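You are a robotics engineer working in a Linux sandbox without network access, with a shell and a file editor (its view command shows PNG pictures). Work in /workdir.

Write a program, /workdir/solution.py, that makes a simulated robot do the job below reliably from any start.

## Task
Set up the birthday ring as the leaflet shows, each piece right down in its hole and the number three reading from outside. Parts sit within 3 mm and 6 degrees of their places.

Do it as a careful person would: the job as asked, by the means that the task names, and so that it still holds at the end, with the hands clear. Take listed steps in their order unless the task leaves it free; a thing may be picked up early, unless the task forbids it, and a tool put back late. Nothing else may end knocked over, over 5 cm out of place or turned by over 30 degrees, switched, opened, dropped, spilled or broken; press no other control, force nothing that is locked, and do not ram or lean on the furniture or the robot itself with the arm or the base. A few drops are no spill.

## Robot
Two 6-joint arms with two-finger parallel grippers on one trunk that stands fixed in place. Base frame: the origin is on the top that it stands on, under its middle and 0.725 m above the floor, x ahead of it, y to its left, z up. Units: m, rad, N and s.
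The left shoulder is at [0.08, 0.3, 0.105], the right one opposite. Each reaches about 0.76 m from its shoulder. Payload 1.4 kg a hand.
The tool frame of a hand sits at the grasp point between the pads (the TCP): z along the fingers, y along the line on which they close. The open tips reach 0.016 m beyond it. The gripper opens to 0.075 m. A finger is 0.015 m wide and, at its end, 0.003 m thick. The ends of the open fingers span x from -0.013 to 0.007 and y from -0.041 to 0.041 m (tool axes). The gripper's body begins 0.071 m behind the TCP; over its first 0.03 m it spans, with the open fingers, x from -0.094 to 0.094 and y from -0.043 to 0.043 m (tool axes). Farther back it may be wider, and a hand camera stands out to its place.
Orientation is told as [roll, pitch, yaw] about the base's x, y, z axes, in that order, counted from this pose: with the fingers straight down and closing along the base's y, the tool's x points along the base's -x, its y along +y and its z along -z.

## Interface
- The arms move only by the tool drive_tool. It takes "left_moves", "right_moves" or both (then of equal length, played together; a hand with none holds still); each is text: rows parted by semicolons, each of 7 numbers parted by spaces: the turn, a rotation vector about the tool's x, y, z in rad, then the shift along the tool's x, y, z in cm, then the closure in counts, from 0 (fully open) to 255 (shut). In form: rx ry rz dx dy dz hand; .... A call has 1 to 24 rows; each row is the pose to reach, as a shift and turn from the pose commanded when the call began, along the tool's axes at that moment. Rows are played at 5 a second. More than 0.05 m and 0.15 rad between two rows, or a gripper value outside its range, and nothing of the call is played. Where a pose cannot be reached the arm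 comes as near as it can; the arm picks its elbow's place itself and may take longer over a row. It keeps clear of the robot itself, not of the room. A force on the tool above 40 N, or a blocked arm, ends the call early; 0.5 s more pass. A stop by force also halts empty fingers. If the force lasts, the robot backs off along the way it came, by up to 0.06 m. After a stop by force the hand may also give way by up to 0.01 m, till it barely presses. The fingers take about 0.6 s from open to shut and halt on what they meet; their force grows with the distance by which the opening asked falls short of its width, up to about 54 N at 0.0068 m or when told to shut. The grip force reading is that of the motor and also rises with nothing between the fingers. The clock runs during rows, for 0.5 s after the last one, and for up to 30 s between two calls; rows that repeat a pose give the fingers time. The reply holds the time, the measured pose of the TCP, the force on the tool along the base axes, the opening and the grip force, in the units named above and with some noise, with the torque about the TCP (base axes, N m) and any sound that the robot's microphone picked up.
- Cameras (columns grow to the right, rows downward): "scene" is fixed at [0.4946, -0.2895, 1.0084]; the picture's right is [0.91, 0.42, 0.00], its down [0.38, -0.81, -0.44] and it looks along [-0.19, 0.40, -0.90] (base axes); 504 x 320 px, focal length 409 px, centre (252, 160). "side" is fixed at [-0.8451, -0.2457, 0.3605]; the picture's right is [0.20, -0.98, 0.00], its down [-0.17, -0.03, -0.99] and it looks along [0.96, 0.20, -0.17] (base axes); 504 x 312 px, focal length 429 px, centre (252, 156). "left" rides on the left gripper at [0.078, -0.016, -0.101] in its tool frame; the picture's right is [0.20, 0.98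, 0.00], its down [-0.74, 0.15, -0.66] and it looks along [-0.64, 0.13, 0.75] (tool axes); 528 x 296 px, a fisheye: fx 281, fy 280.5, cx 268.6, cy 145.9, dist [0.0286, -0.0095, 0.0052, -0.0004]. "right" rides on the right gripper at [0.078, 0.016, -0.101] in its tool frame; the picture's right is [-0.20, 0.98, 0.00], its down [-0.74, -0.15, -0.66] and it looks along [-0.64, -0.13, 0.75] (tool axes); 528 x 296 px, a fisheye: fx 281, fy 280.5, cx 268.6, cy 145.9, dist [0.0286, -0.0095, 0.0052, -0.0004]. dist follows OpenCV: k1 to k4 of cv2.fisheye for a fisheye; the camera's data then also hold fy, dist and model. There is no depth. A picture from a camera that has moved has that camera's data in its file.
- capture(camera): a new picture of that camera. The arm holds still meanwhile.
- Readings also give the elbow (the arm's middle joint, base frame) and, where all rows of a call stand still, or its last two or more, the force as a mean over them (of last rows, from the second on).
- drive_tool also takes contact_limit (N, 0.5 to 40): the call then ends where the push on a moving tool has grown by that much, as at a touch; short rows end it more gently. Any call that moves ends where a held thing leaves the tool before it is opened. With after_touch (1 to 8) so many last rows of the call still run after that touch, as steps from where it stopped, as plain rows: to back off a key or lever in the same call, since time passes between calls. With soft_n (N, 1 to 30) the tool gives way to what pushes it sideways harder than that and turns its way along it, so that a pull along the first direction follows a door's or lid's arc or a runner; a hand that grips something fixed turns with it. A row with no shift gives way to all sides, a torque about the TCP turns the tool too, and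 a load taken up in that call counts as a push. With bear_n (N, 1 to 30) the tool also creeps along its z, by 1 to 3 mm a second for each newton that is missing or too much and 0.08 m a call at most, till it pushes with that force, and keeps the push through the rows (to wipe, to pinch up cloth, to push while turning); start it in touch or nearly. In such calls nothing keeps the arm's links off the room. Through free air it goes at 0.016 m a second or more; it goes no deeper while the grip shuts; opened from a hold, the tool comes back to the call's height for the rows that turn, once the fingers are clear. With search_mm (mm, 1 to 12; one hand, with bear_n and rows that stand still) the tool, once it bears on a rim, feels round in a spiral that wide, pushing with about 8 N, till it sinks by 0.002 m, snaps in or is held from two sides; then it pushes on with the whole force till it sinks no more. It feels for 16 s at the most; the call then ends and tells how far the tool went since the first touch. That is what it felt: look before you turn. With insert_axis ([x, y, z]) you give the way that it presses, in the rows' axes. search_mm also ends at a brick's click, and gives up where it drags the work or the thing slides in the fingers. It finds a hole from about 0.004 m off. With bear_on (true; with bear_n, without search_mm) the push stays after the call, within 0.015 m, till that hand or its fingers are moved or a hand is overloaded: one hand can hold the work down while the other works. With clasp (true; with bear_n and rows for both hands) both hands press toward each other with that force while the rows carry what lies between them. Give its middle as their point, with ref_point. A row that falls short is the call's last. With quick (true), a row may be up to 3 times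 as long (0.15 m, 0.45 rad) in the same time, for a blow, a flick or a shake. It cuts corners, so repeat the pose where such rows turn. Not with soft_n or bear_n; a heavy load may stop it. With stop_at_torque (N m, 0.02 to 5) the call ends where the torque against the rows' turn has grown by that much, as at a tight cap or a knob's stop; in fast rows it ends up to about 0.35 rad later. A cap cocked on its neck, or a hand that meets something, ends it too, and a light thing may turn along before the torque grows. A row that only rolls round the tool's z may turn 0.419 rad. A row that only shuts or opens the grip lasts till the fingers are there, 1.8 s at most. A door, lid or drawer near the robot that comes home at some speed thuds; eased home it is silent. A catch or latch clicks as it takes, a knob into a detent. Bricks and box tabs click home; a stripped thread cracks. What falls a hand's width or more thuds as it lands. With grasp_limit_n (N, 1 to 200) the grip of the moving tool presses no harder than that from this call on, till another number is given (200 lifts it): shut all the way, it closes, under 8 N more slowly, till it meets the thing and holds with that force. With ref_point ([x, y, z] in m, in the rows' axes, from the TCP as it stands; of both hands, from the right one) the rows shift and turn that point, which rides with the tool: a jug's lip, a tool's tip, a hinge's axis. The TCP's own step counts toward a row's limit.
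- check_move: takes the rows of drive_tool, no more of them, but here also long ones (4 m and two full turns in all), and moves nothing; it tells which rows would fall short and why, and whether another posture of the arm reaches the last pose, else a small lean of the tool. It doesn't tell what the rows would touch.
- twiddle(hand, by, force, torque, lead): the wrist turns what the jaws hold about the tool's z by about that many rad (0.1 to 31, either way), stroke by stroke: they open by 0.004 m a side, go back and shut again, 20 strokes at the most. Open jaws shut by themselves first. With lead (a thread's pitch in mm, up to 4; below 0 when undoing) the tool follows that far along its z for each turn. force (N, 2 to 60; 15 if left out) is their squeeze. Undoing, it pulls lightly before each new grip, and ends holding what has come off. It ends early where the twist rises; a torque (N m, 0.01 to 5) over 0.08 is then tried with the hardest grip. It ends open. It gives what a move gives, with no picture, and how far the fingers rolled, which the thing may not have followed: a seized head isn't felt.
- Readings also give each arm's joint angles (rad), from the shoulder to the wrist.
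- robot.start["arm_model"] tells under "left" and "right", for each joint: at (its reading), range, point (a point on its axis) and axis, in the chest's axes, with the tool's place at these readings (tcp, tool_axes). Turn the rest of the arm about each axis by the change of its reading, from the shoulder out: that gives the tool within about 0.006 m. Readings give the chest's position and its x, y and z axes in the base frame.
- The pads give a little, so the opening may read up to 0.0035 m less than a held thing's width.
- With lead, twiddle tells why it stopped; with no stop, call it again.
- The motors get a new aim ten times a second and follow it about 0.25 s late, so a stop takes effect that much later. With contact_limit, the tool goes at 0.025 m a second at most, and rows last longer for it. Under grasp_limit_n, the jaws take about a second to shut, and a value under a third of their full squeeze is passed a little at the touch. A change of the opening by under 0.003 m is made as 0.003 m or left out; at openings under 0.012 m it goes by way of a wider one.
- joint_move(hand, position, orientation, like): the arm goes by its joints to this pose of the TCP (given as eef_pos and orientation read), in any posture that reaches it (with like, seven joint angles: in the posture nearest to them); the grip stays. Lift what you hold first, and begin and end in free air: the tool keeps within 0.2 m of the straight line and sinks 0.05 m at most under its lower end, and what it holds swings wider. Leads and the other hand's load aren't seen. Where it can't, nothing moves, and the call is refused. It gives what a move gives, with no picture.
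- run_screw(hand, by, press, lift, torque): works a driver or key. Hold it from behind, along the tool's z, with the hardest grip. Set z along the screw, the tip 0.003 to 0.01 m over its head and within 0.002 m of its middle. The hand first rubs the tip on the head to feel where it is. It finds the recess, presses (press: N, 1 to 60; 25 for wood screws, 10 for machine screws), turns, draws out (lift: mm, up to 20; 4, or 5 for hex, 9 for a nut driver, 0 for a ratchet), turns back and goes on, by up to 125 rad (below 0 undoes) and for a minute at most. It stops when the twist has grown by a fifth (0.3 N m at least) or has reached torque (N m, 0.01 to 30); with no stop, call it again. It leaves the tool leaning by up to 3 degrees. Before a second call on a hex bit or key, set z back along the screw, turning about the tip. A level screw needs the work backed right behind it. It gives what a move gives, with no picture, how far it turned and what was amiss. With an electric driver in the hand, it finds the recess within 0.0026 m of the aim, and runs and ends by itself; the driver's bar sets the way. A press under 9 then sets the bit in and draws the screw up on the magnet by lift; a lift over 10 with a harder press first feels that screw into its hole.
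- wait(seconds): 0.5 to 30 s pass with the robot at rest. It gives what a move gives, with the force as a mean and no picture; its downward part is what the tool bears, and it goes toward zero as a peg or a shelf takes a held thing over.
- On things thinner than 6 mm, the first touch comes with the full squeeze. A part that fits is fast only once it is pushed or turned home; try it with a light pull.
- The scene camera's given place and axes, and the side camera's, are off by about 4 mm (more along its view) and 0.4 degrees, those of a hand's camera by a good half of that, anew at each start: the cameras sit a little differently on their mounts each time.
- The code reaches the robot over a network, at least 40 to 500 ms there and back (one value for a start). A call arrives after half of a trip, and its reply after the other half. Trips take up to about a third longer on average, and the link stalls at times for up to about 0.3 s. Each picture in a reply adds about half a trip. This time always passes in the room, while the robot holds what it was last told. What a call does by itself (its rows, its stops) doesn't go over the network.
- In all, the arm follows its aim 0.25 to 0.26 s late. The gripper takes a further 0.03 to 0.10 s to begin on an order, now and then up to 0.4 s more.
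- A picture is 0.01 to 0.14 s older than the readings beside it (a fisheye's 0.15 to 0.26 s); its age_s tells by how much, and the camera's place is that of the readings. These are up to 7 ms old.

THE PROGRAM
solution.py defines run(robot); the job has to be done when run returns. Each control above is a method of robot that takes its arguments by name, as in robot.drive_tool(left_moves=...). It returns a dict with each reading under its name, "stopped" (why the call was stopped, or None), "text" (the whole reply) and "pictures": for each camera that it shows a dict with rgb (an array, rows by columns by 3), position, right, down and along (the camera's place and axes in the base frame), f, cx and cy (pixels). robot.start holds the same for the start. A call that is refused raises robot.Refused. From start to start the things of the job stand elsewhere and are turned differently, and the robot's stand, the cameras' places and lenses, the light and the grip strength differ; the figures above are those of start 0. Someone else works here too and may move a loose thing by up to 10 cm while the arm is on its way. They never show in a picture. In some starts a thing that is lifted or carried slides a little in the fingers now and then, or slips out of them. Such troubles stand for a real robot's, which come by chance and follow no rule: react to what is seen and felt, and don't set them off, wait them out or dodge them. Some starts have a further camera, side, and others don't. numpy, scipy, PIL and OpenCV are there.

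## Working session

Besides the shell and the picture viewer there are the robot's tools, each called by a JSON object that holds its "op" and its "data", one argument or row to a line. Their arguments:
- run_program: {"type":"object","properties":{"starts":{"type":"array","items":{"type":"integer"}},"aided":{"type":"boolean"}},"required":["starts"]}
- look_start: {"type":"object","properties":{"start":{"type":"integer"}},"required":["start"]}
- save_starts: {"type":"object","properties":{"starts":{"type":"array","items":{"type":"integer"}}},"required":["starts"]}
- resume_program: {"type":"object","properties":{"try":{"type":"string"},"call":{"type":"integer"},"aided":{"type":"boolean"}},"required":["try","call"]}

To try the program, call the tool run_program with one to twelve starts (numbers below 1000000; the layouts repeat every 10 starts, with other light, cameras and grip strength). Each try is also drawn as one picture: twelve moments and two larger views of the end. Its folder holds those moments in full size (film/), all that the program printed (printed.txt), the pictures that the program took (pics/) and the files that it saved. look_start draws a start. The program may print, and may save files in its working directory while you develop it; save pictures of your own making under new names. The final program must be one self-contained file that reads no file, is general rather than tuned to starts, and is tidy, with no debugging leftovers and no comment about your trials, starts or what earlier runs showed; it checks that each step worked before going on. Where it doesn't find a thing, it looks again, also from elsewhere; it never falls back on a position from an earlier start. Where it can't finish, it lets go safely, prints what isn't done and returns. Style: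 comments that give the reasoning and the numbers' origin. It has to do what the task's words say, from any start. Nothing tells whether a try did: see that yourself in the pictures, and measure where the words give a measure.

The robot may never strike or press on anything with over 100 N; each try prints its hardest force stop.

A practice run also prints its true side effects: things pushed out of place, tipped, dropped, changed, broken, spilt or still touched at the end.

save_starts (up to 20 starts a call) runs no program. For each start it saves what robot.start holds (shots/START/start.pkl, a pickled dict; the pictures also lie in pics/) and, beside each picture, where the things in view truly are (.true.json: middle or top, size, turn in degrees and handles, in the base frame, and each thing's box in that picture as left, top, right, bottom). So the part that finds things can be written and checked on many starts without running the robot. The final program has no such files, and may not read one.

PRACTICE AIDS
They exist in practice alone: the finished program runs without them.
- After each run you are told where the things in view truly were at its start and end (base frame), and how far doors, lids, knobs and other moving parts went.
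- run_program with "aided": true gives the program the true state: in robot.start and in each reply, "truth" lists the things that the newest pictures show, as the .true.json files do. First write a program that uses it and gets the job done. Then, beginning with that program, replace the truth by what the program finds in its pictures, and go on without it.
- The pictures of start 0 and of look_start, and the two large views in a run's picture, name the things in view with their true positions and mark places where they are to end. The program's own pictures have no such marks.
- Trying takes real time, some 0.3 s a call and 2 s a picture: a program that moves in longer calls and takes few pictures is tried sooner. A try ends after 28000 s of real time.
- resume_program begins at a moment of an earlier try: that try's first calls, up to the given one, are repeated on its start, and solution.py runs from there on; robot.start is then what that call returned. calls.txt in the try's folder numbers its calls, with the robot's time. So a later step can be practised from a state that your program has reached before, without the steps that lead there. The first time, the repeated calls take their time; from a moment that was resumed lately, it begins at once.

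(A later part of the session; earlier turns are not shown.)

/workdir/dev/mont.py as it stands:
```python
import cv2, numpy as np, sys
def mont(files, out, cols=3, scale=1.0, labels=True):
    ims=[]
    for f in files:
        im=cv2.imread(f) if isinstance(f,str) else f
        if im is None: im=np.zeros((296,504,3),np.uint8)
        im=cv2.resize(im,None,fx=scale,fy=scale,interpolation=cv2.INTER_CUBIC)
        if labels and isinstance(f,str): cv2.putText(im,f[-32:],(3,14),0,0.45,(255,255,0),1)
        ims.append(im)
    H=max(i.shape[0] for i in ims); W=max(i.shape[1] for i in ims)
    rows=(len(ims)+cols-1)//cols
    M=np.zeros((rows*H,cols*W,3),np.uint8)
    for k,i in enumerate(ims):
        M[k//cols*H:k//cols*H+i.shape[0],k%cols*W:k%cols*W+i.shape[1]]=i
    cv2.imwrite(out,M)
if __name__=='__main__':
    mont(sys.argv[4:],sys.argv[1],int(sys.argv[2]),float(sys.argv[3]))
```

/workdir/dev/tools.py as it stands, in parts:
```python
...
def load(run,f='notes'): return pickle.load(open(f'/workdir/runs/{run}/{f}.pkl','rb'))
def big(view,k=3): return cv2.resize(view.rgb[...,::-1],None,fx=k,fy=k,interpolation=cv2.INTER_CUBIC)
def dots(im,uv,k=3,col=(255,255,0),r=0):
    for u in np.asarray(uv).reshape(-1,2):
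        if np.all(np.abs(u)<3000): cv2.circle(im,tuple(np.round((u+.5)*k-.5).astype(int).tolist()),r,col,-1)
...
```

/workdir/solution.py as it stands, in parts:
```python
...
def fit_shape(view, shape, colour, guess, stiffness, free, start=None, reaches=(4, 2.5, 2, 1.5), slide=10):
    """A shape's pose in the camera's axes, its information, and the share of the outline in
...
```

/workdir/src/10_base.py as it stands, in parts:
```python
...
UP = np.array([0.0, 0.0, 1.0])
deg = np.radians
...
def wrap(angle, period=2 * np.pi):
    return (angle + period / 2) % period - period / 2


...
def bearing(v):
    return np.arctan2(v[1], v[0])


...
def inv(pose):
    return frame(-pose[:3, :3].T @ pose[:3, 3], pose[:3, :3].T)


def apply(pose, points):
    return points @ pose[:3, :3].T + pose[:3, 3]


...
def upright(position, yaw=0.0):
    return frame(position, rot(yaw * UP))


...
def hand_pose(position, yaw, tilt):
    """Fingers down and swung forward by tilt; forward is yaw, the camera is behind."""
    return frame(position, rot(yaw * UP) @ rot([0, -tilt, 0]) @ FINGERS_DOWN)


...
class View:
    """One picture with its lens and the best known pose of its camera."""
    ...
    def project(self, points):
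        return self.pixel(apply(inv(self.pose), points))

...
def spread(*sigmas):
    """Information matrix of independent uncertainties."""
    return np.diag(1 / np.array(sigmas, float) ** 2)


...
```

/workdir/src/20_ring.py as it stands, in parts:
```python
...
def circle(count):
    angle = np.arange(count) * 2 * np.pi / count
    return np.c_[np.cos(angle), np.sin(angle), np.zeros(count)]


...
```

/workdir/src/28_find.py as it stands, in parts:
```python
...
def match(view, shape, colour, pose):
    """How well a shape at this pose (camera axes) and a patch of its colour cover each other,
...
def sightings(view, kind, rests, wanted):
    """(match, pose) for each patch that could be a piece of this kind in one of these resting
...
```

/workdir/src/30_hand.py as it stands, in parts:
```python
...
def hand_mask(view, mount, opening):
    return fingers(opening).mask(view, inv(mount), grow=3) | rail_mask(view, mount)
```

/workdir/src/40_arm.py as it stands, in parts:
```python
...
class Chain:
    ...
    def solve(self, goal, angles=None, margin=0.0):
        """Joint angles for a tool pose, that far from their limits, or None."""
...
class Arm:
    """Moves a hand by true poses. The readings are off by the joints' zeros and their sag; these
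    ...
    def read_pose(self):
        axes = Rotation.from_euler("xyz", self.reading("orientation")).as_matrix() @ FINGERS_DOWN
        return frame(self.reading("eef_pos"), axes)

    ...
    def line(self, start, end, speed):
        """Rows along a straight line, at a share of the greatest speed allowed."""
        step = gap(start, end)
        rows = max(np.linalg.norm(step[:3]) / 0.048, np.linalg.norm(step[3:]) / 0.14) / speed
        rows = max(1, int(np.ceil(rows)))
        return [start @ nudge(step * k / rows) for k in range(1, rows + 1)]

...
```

View /workdir/v/a.png

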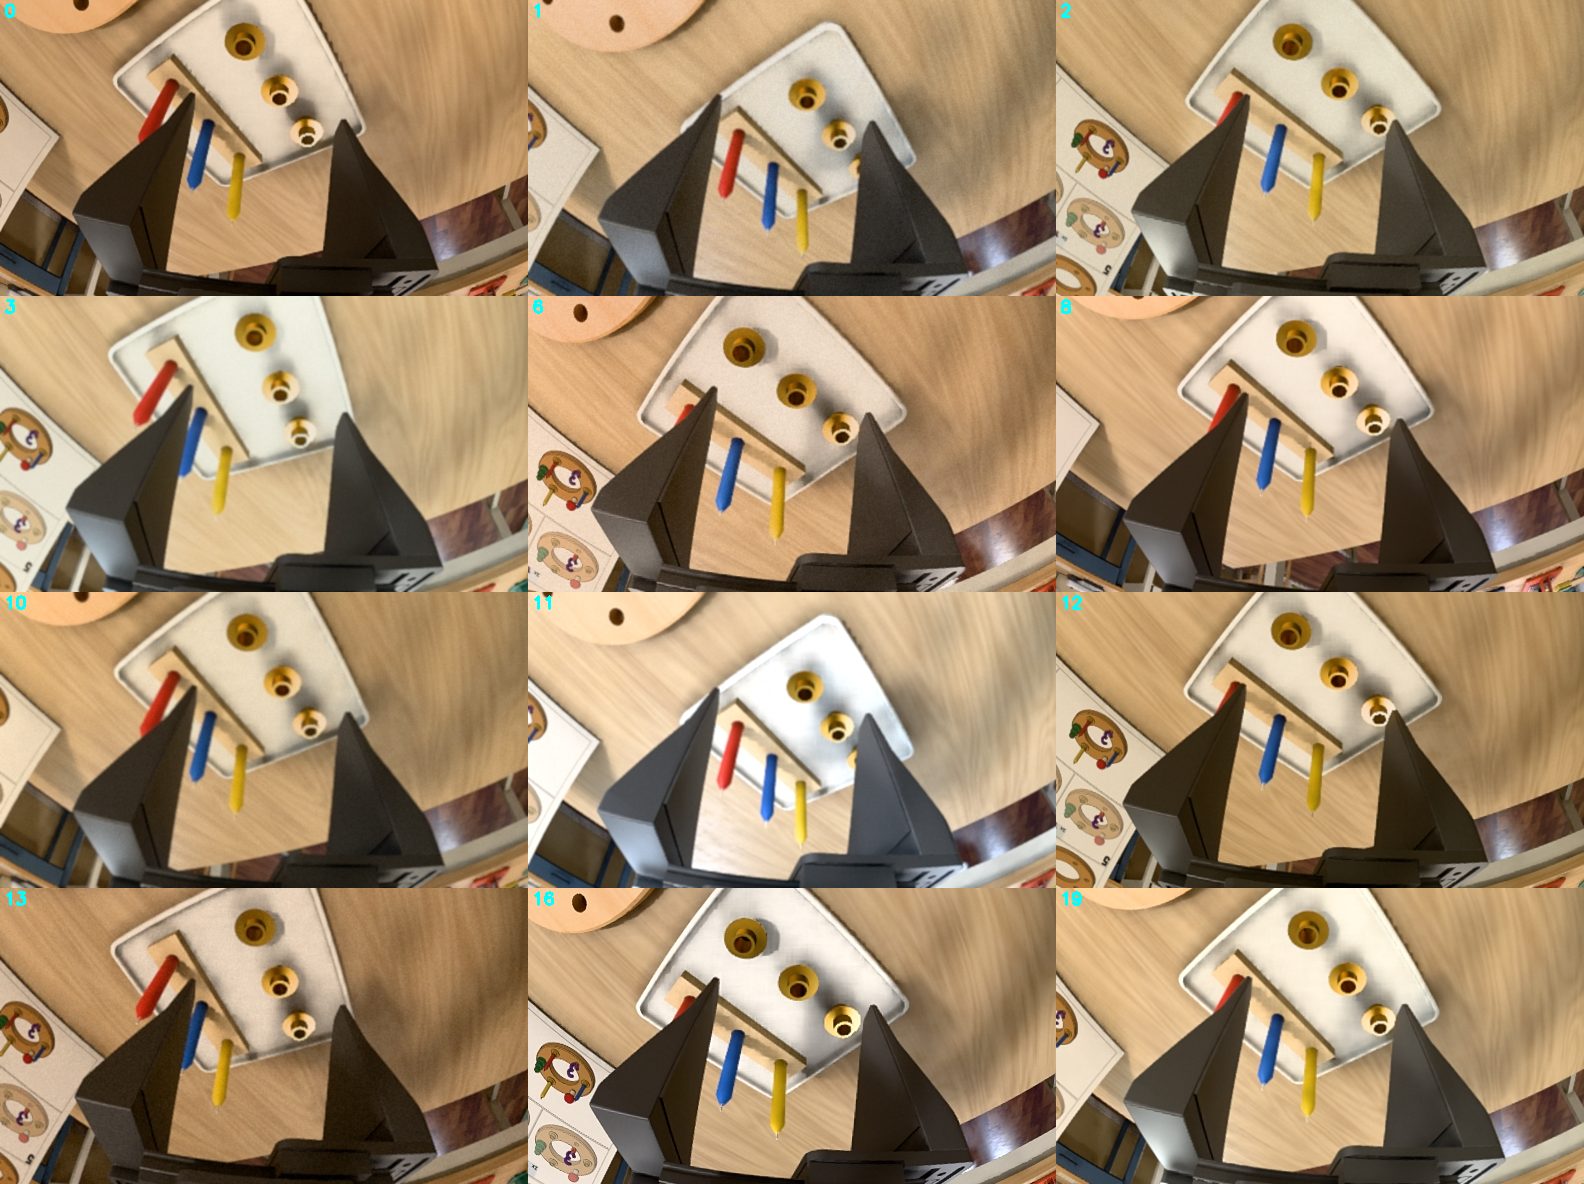

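View /workdir/v/b.png

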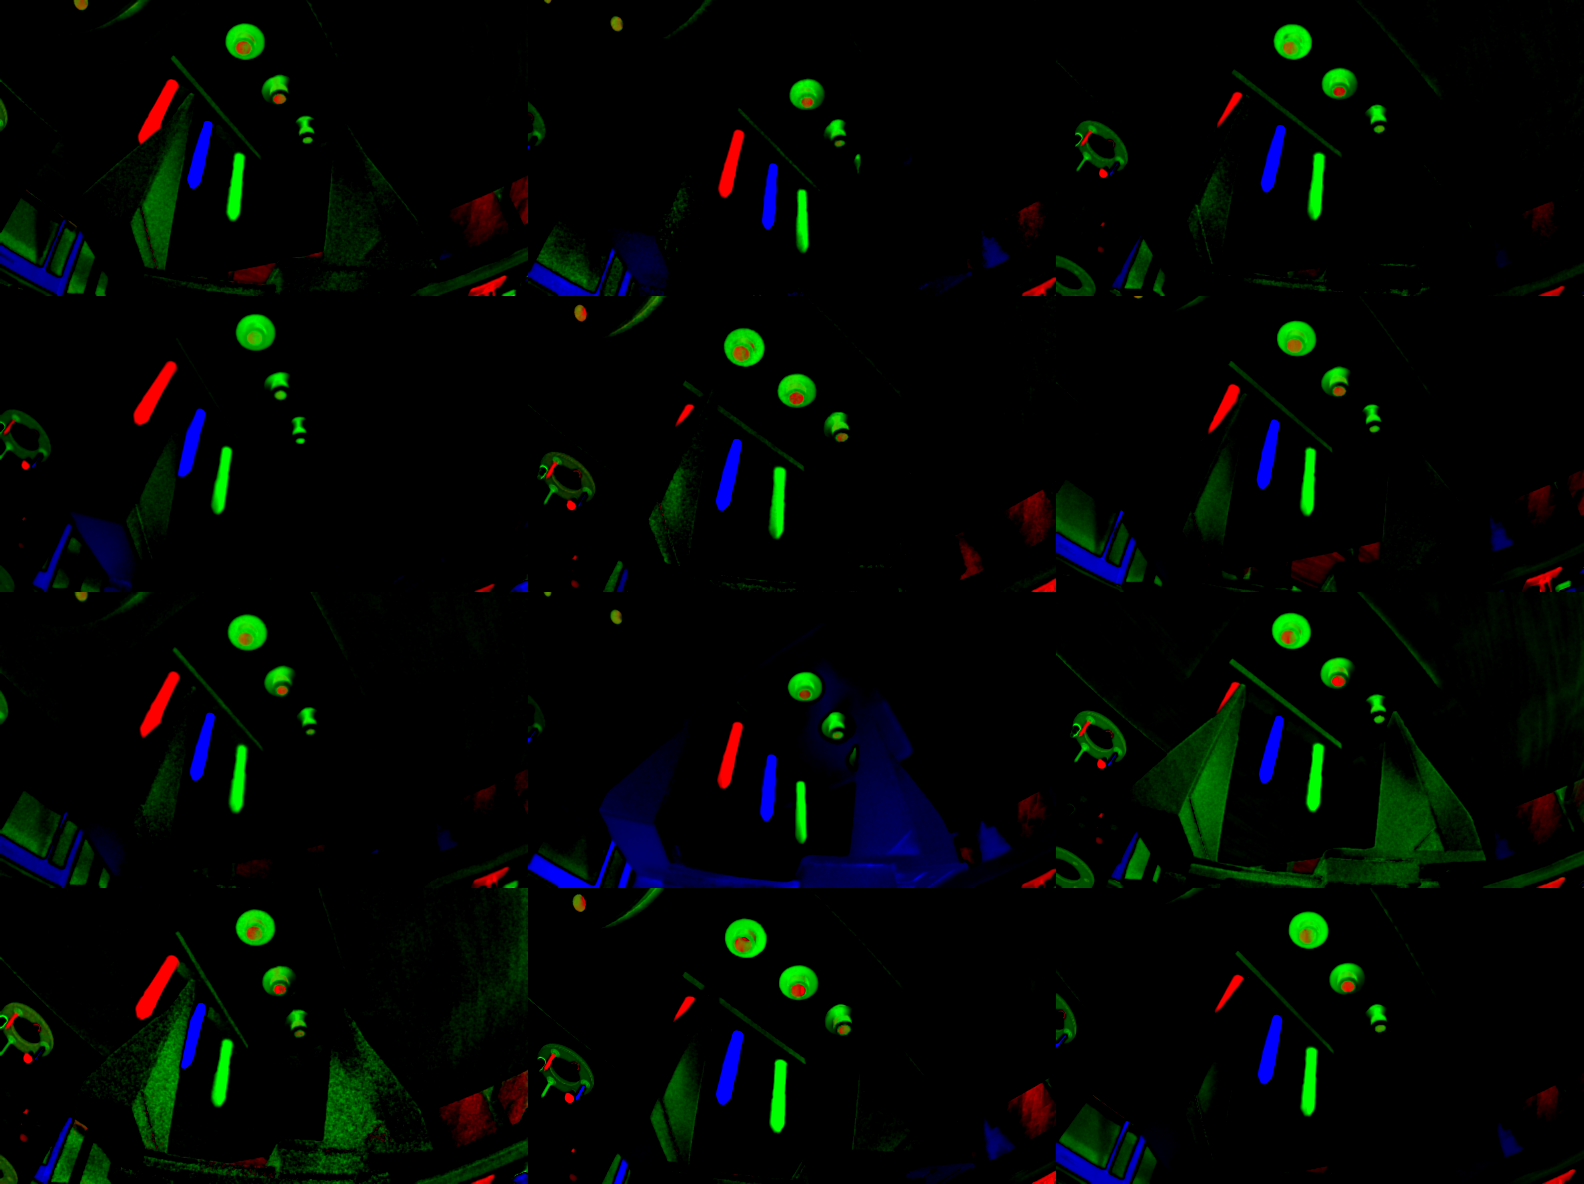

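```bash
cd /workdir && cat > dev/f2.py <<'E'
exec(open('dev/tools.py').read())
import json,time
ss=[0,1,2,3,4,6,8,10,11,12,13,14,16,19]
NAMES={HOLDERS:'candle holder',FIR:'fir',MUSHROOM:'toad',NUMBER:'three',RED:'red b',YELLOW:'yellow b',BLUE:'blue b'}
def test(v,T,tag,tol):
    c=np.array([.3,0,0]); line=[]
    for k,n in NAMES.items():
        tr=[np.array(t['centre'][:2]) for t in T if n in t['name']]
        rests=[(k.waiting,upright(TRAY_FLOOR*UP,a)) for a in ([0] if k.is_round else deg(np.arange(0,360,30)))]
        F=sightings(v,k,rests,lambda p:np.linalg.norm(p-v.pose[:3,3])<.5); out=[]
        for m,P in F[:6]:
            if m<.15: continue
            L,_,share=fit_shape(v,k.waiting,k.colour,inv(v.pose)@P,spread(.01,.01,.006,deg(2),deg(2),deg(15)),v.free); Q=v.pose@L
            out.append('%.2f/%.2f/%.2f%s'%(m,match(v,k.waiting,k.colour,L),share,'*' if tr and min(np.linalg.norm(Q[:2,3]-q) for q in tr)<tol else ''))
            if k is NUMBER and tr: out[-1]+=' yaw %.0f'%np.degrees(wrap(bearing(Q[:,0])-deg([t['yaw'] for t in T if n in t['name']][0])))
        if out: line.append(n.split()[0][:4]+' '+' '.join(out))
    print(tag,' | '.join(line))
for s in ss:
    st=pickle.load(open(f'shots/{s}/start.pkl','rb')); side='right' if s%10==4 else 'left'
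    T=json.load(open(f'shots/{s}/pics/000_{side}.true.json'))['things']+json.load(open(f'shots/{s}/pics/000_scene.true.json'))['things']
    class R: start=st
    A=Arm(R,side); v=View(st['pictures'][side]); v.free=~hand_mask(v,A.mount,.075); test(v,T,s,.025)
for run in ['006_start1','007_start1','008_start1','008_start2','008_start3','008_start5']:
    N=load(run); print(run,len(N))
    for i,(tag,pic,pose,mount,op,T) in enumerate(N):
        if 'see' in tag or 'lifted' in tag or run[:3]=='006' and i%3==0:
            v=View(pic); v.pose=pose; v.free=~hand_mask(v,mount,op); test(v,T,f'{i} {tag}:',.012)
E
python3 dev/f2.py
```

```text
0 cand 0.73/0.75/1.00* 0.39/0.38/0.21 0.30/0.34/0.95* 0.22/0.27/0.88* | toad 0.46/0.00/0.28 0.21/0.26/0.24 | red 0.70/0.82/1.00* | yell 0.78/0.77/0.99* 0.40/0.44/0.37 0.20/0.19/0.22 0.16/0.13/0.30 | blue 0.71/0.75/1.00*
1 cand 0.62/0.62/0.93* 0.43/0.37/0.32 0.28/0.31/0.93* | toad 0.32/0.31/0.36 | red 0.75/0.73/0.98* | yell 0.54/0.56/0.93* 0.29/0.32/0.18 0.16/0.17/0.30 | blue 0.75/0.73/1.00*
2 cand 0.75/0.80/0.98* 0.56/0.60/0.99* 0.38/0.39/0.23 0.27/0.34/0.83* 0.20/0.19/0.29 | yell 0.71/0.73/0.98* 0.42/0.47/0.32 0.29/0.27/0.24 0.21/0.23/0.32 | blue 0.71/0.72/1.00*
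3 cand 0.77/0.77/1.00* 0.39/0.40/0.20 0.26/0.30/0.89* | toad 0.33/0.31/0.38 | red 0.74/0.74/1.00* | yell 0.72/0.71/1.00* 0.47/0.51/0.34 0.18/0.19/0.24 | blue 0.60/0.70/1.00*
4 cand 0.21/0.20/0.27 0.20/0.19/0.36 | toad 0.72/0.89/0.93* 0.18/0.00/0.39 | red 0.37/0.35/0.44
6 cand 0.75/0.75/0.99* 0.70/0.68/0.96* 0.38/0.38/0.25 0.31/0.33/0.98* | toad 0.26/0.27/0.28 | yell 0.67/0.65/0.93* 0.36/0.34/0.16 0.27/0.27/0.23 0.18/0.18/0.33 | blue 0.77/0.74/1.00*
8 cand 0.75/0.76/0.98* 0.37/0.37/0.20 0.35/0.38/0.93* 0.23/0.27/0.90* | toad 0.31/0.00/0.27 | red 0.32/0.41/0.74 | yell 0.73/0.76/0.98* 0.40/0.44/0.29 0.24/0.27/0.23 0.18/0.19/0.20 | blue 0.75/0.77/1.00*
10 cand 0.75/0.76/0.98* 0.40/0.43/0.91* 0.39/0.40/0.25 0.23/0.25/0.82* | toad 0.46/0.00/0.21 | red 0.66/0.78/1.00* | yell 0.75/0.75/1.00* 0.43/0.46/0.30 0.24/0.23/0.26 | blue 0.70/0.71/1.00*
11 cand 0.62/0.63/0.91* 0.41/0.36/0.22 0.34/0.36/0.91* | toad 0.32/0.32/0.33 | red 0.69/0.70/0.97* | yell 0.53/0.55/1.00* 0.27/0.26/0.23 0.18/0.19/0.32 | blue 0.81/0.79/1.00*
12 cand 0.74/0.78/0.99* 0.46/0.49/0.94* 0.39/0.38/0.20 0.26/0.22/0.35 0.24/0.29/0.94* 0.17/0.15/0.44 | toad 0.20/0.19/0.27 | red 0.24/0.00/0.74 | yell 0.72/0.75/1.00* 0.41/0.44/0.34 0.27/0.23/0.22 0.20/0.20/0.25 0.16/0.15/0.29 | blue 0.70/0.72/1.00*
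13 cand 0.72/0.76/0.98* 0.41/0.44/0.98* 0.40/0.39/0.24 0.26/0.28/0.89* 0.24/0.24/0.34 | toad 0.37/0.35/0.33 0.34/0.35/0.25 | red 0.77/0.80/1.00* 0.18/0.09/0.26 | yell 0.78/0.76/1.00* 0.41/0.43/0.31 0.19/0.21/0.17 0.17/0.16/0.45 0.15/0.15/0.40 | blue 0.63/0.65/1.00*
14 toad 0.70/0.89/0.95* 0.15/0.00/0.35 | red 0.40/0.24/0.46
16 cand 0.79/0.76/0.96* 0.73/0.72/0.98* 0.39/0.39/0.30 0.37/0.40/0.96* | toad 0.26/0.00/0.43 | thre 0.19/0.20/0.42 yaw 106 | red 0.25/0.31/0.64* | yell 0.69/0.66/0.95* 0.36/0.41/0.28 0.28/0.27/0.23 0.20/0.20/0.27 | blue 0.86/0.83/1.00*
19 cand 0.81/0.81/0.99* 0.51/0.52/0.97* 0.40/0.40/0.15 0.32/0.38/0.94* | toad 0.21/0.20/0.27 | red 0.26/0.31/0.68* | yell 0.83/0.80/1.00* 0.44/0.47/0.25 0.24/0.19/0.13 0.21/0.23/0.32 | blue 0.78/0.78/1.00*
006_start1 25
0 fir far: cand 0.29/0.28/0.21 | fir 0.93/0.93/0.95* | toad 0.81/0.78/0.91* | thre 0.78/0.85/0.98* yaw 0 0.18/0.22/0.18 yaw 21 | red 0.25/0.21/0.21 | yell 0.20/0.21/0.25
3 fir lifted: cand 0.42/0.30/0.19 | toad 0.82/0.79/0.92* | thre 0.79/0.87/0.94* yaw -0 0.39/0.31/0.17 yaw 92 | red 0.21/0.19/0.31 | yell 0.16/0.16/0.20
6 three at: fir 0.95/0.96/0.93* | toad 0.58/0.63/0.42 | thre 0.69/0.62/0.37 yaw -165 | red 0.24/0.23/0.13
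8 three lifted: fir 0.49/0.47/0.26 | toad 0.27/0.41/0.65* | thre 0.57/0.59/0.43 yaw -158 | red 0.29/0.26/0.30
9 three back: toad 0.78/0.77/0.82* | thre 0.64/0.76/0.54* yaw -173 | red 0.23/0.23/0.24
12 toad gripped: cand 0.29/0.25/0.15 | fir 0.77/0.82/0.33* | toad 0.89/0.91/0.50* | thre 0.72/0.73/0.28 yaw -30 0.20/0.19/0.19 yaw 54 | red 0.23/0.22/0.20 | blue 0.24/0.24/0.00
13 toad lifted: fir 0.79/0.81/0.23 | thre 0.60/0.90/0.93* yaw 1 | blue 0.21/0.27/0.09
15 red b far: cand 0.59/0.60/0.73* 0.45/0.44/0.32 0.37/0.37/0.79* | toad 0.29/0.29/0.27 | red 0.74/0.76/0.99* | yell 0.74/0.72/0.99* 0.28/0.30/0.41 0.22/0.22/0.36 | blue 0.64/0.68/0.99*
18 red b lifted: cand 0.47/0.47/0.09 0.40/0.48/0.96* 0.25/0.26/0.26 | yell 0.81/0.76/0.98* 0.47/0.50/0.34 | blue 0.82/0.74/0.99*
21 holder at: cand 0.59/0.60/0.28* | toad 0.21/0.21/0.13 | yell 0.22/0.22/0.00
23 holder lifted: cand 0.56/0.57/0.65 0.50/0.48/0.27 | toad 0.28/0.28/0.18 | yell 0.30/0.31/0.28 0.21/0.23/0.52 | blue 0.79/0.76/1.00*
24 holder back: cand 0.76/0.72/0.45* 0.53/0.53/0.77* 0.35/0.35/0.85* | toad 0.29/0.29/0.17 | yell 0.54/0.66/0.45 0.35/0.33/0.30 0.32/0.36/0.25 | blue 0.74/0.76/1.00*
007_start1 90
3 holder lifted: cand 0.67/0.52/0.40 | toad 0.31/0.28/0.16 | red 0.80/0.79/0.99* | yell 0.33/0.32/0.20 | blue 0.45/0.50/0.84
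13 holder lifted: cand 0.63/0.54/0.41 0.46/0.46/0.28 | toad 0.33/0.33/0.15 | red 0.87/0.80/0.97* | yell 0.58/0.62/0.92 0.34/0.34/0.19 | blue 0.82/0.78/1.00*
23 holder lifted: cand 0.77/0.73/0.31 0.47/0.48/0.03 | fir 0.19/0.25/0.30 | yell 0.74/0.75/0.96* 0.25/0.25/0.17 | blue 0.89/0.79/0.97*
33 fir lifted: fir 0.79/0.73/0.30 | toad 0.57/0.00/0.88* | red 0.35/0.30/0.26
43 toad lifted: toad 0.72/0.66/0.27 | thre 0.81/0.72/0.58* yaw 6 | red 0.30/0.28/0.15 | blue 0.22/0.22/0.05 0.19/0.15/0.19
53 three lifted: toad 0.18/0.18/0.14 | thre 0.68/0.65/0.48 yaw 3 | blue 0.26/0.24/0.47
63 red b lifted: cand 0.61/0.53/0.37 0.47/0.47/0.20 | toad 0.45/0.39/0.29 | red 0.74/0.74/0.40 0.39/0.41/0.15 | yell 0.79/0.77/1.00* 0.27/0.26/0.45 | blue 0.57/0.63/0.92* 0.21/0.22/0.49
73 yellow lifted: cand 0.48/0.48/0.00 | yell 0.68/0.69/0.35 | blue 0.90/0.90/0.99* 0.18/0.18/0.30
83 blue lifted: cand 0.38/0.49/0.48 | yell 0.30/0.19/0.32 | blue 0.71/0.66/0.40
008_start1 34
0 holder see: cand 0.67/0.64/0.77* 0.43/0.44/0.28 0.34/0.37/0.82* 0.32/0.34/0.78* | toad 0.31/0.31/0.19 | red 0.72/0.75/1.00* | yell 0.70/0.68/1.00* 0.26/0.27/0.37 0.19/0.18/0.38 0.17/0.18/0.19
1 holder see: cand 0.47/0.47/0.39 0.44/0.47/0.75* 0.38/0.44/0.77* 0.37/0.41/0.88* | toad 0.31/0.32/0.30 | red 0.72/0.75/1.00* | yell 0.47/0.48/0.94 0.30/0.22/0.28 0.20/0.20/0.34 0.18/0.18/0.14
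2 holder see: cand 0.66/0.63/0.88* 0.62/0.57/0.43 0.42/0.45/0.91* | toad 0.34/0.36/0.20 | red 0.53/0.52/0.56 | yell 0.26/0.27/0.60 0.21/0.21/0.30 0.19/0.20/0.08
3 holder lifted: cand 0.75/0.78/0.29 | toad 0.31/0.31/0.15 | red 0.81/0.78/0.99* | yell 0.33/0.34/0.14 | blue 0.68/0.73/1.00* 0.16/0.15/0.28
008_start2 39
0 holder see: cand 0.60/0.69/0.90* 0.56/0.59/0.84* 0.41/0.43/0.27 0.40/0.48/0.85* 0.23/0.20/0.38 | yell 0.60/0.61/1.00 0.25/0.23/0.52 0.24/0.24/0.13 0.21/0.22/0.21 | blue 0.75/0.74/1.00*
1 holder see: cand 0.61/0.71/0.94* 0.57/0.62/0.87* 0.47/0.45/0.35 | toad 0.22/0.19/0.44 | red 0.19/0.22/0.43 | yell 0.46/0.47/0.82 0.25/0.25/0.13 0.22/0.23/0.39 | blue 0.54/0.56/0.96
2 holder see: cand 0.74/0.78/0.81* 0.49/0.52/0.56 | yell 0.22/0.16/0.25 0.21/0.21/0.14 | blue 0.33/0.31/0.34
3 holder lifted: cand 0.77/0.78/0.36 0.60/0.61/0.78* 0.31/0.33/0.72* 0.27/0.26/0.29 | toad 0.30/0.27/0.41 | red 0.75/0.78/1.00* | yell 0.32/0.31/0.10 0.18/0.18/0.25 0.17/0.18/0.33
8 red b see: cand 0.56/0.57/0.84* 0.44/0.44/0.24 0.34/0.38/0.77* 0.25/0.22/0.38 | toad 0.30/0.30/0.04 | red 0.77/0.79/1.00* | yell 0.79/0.76/1.00* 0.38/0.44/0.25 0.21/0.20/0.16 | blue 0.57/0.64/0.94*
9 red b see: cand 0.73/0.72/0.79* 0.53/0.51/0.88* 0.47/0.47/0.22 0.27/0.27/0.34 | toad 0.32/0.32/0.17 | red 0.79/0.83/1.00* 0.17/0.16/0.43 | yell 0.80/0.77/0.93* 0.39/0.38/0.24 0.39/0.36/0.20 0.16/0.15/0.26 | blue 0.57/0.65/0.87
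10 red b see: cand 0.67/0.69/0.83* 0.52/0.54/0.91* 0.47/0.46/0.28 0.33/0.34/0.45 | toad 0.32/0.32/0.19 | red 0.78/0.83/1.00* | yell 0.66/0.68/0.98 0.42/0.43/0.26 0.39/0.38/0.25 | blue 0.34/0.36/0.40
11 red b lifted: cand 0.73/0.71/0.90* 0.53/0.41/0.94* 0.45/0.44/0.22 0.26/0.26/0.32 | red 0.68/0.68/0.00 | yell 0.82/0.78/0.99* 0.42/0.60/0.64 0.35/0.34/0.16 | blue 0.81/0.81/1.00*
008_start3 33
0 fir see: fir 0.96/0.94/0.92* | toad 0.31/0.00/0.67 | thre 0.83/0.85/0.91* yaw 0 | red 0.17/0.20/0.24 | blue 0.22/0.25/0.19 0.19/0.17/0.15 0.17/0.18/0.44
1 fir see: fir 0.96/0.96/0.97* | thre 0.85/0.90/0.99* yaw -0 | red 0.20/0.00/0.37 | blue 0.16/0.16/0.14
2 fir see: cand 0.26/0.21/0.17 | fir 0.96/0.96/0.96* | thre 0.83/0.88/0.92* yaw -1 | blue 0.16/0.18/0.11
3 fir lifted: fir 0.56/0.54/0.30 | toad 0.35/0.00/0.83* | thre 0.37/0.00/0.83* yaw 4 | red 0.30/0.29/0.26 | blue 0.17/0.16/0.05
008_start5 32
0 toad see: cand 0.24/0.20/0.27 | toad 0.88/0.87/0.97* 0.49/0.41/0.22 | thre 0.82/0.94/0.97* yaw 1 | red 0.32/0.34/0.11 0.30/0.20/0.52 | yell 0.25/0.18/0.33 | blue 0.39/0.33/0.47 0.20/0.26/0.19 0.18/0.18/0.29
1 toad see: toad 0.89/0.87/0.95* 0.32/0.47/0.26 | thre 0.78/0.86/0.47* yaw -7 | red 0.33/0.36/0.12 0.23/0.16/0.44 | blue 0.26/0.29/0.51
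2 toad see: toad 0.89/0.88/0.89* | thre 0.82/0.95/0.81* yaw 1 | red 0.31/0.31/0.14 | blue 0.36/0.39/0.23
3 toad lifted: toad 0.57/0.50/0.13 0.47/0.40/0.18 | thre 0.82/0.95/0.91* yaw 0 | red 0.31/0.29/0.21 0.30/0.20/0.49 | blue 0.17/0.16/0.39
```

```bash
cd /workdir && cat > /tmp/m.py <<'E'
exec(open('dev/tools.py').read())
import time
st=pickle.load(open('shots/0/start.pkl','rb'))
class R: start=st
A=Arm(R,'left'); print(np.degrees(A.chain.low),np.degrees(A.chain.high)); print(A.chain.points,A.chain.axes)
t=time.time()
for k in range(20): A.chain.solve(hand_pose([.3,.1,.05],-.7,.3))
print((time.time()-t)/20); t=time.time()
for k in range(20): A.chain.solve(hand_pose([.8,.1,.05],-.7,.3))
print((time.time()-t)/20)
ims=[]
for s,cam in [(0,'scene'),(0,'side'),(4,'scene'),(17,'scene')]:
    st=pickle.load(open(f'shots/{s}/start.pkl','rb')); v=View(st['pictures'][cam]); im=big(v,1.5)
    for z,r in [(0,.045),(.06,.045),(.15,.03),(.3,.03)]: dots(im,v.project(circle(60)*r+z*UP),1.5)
    for y in (.3,-.3):
        for z,r in [(0,.055),(.14,.055)]: dots(im,v.project(circle(60)*r+z*UP+[.06,y,0]),1.5,(0,0,255))
    for side in ('left','right'):
        class R: start=st
        A=Arm(R,side); T=A.read_pose()
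        box=np.array([[x,y,z] for x in np.linspace(-.094,.02,12) for y in (-.045,.045) for z in (-.056,-.1)]); dots(im,v.project(apply(T,box)),1.5,(0,255,0),1)
        c=apply(A.mount,np.array([0,0,-.012])); dots(im,v.project(apply(T,c)+circle(30)*.022),1.5,(255,0,255))
    ims.append(im)
mont(ims,'v/a.png',2)
E
python3 /tmp/m.py
```

```text
[-148.  -88.    2.  -88.    2. -118.] [173. 118. 175.  88. 178. 118.]
[[0.06 0.3  0.06]
 [0.08 0.3  0.11]
 [0.19 0.3  0.34]
 [0.44 0.3  0.37]
 [0.48 0.3  0.3 ]
 [0.44 0.3  0.26]] [[ 0.    0.   -1.  ]
 [ 0.    1.    0.  ]
 [ 0.    1.    0.  ]
 [ 0.    1.    0.  ]
 [ 1.   -0.    0.01]
 [-0.01  0.01  1.  ]]
0.0007140874862670898
0.004132747650146484
```

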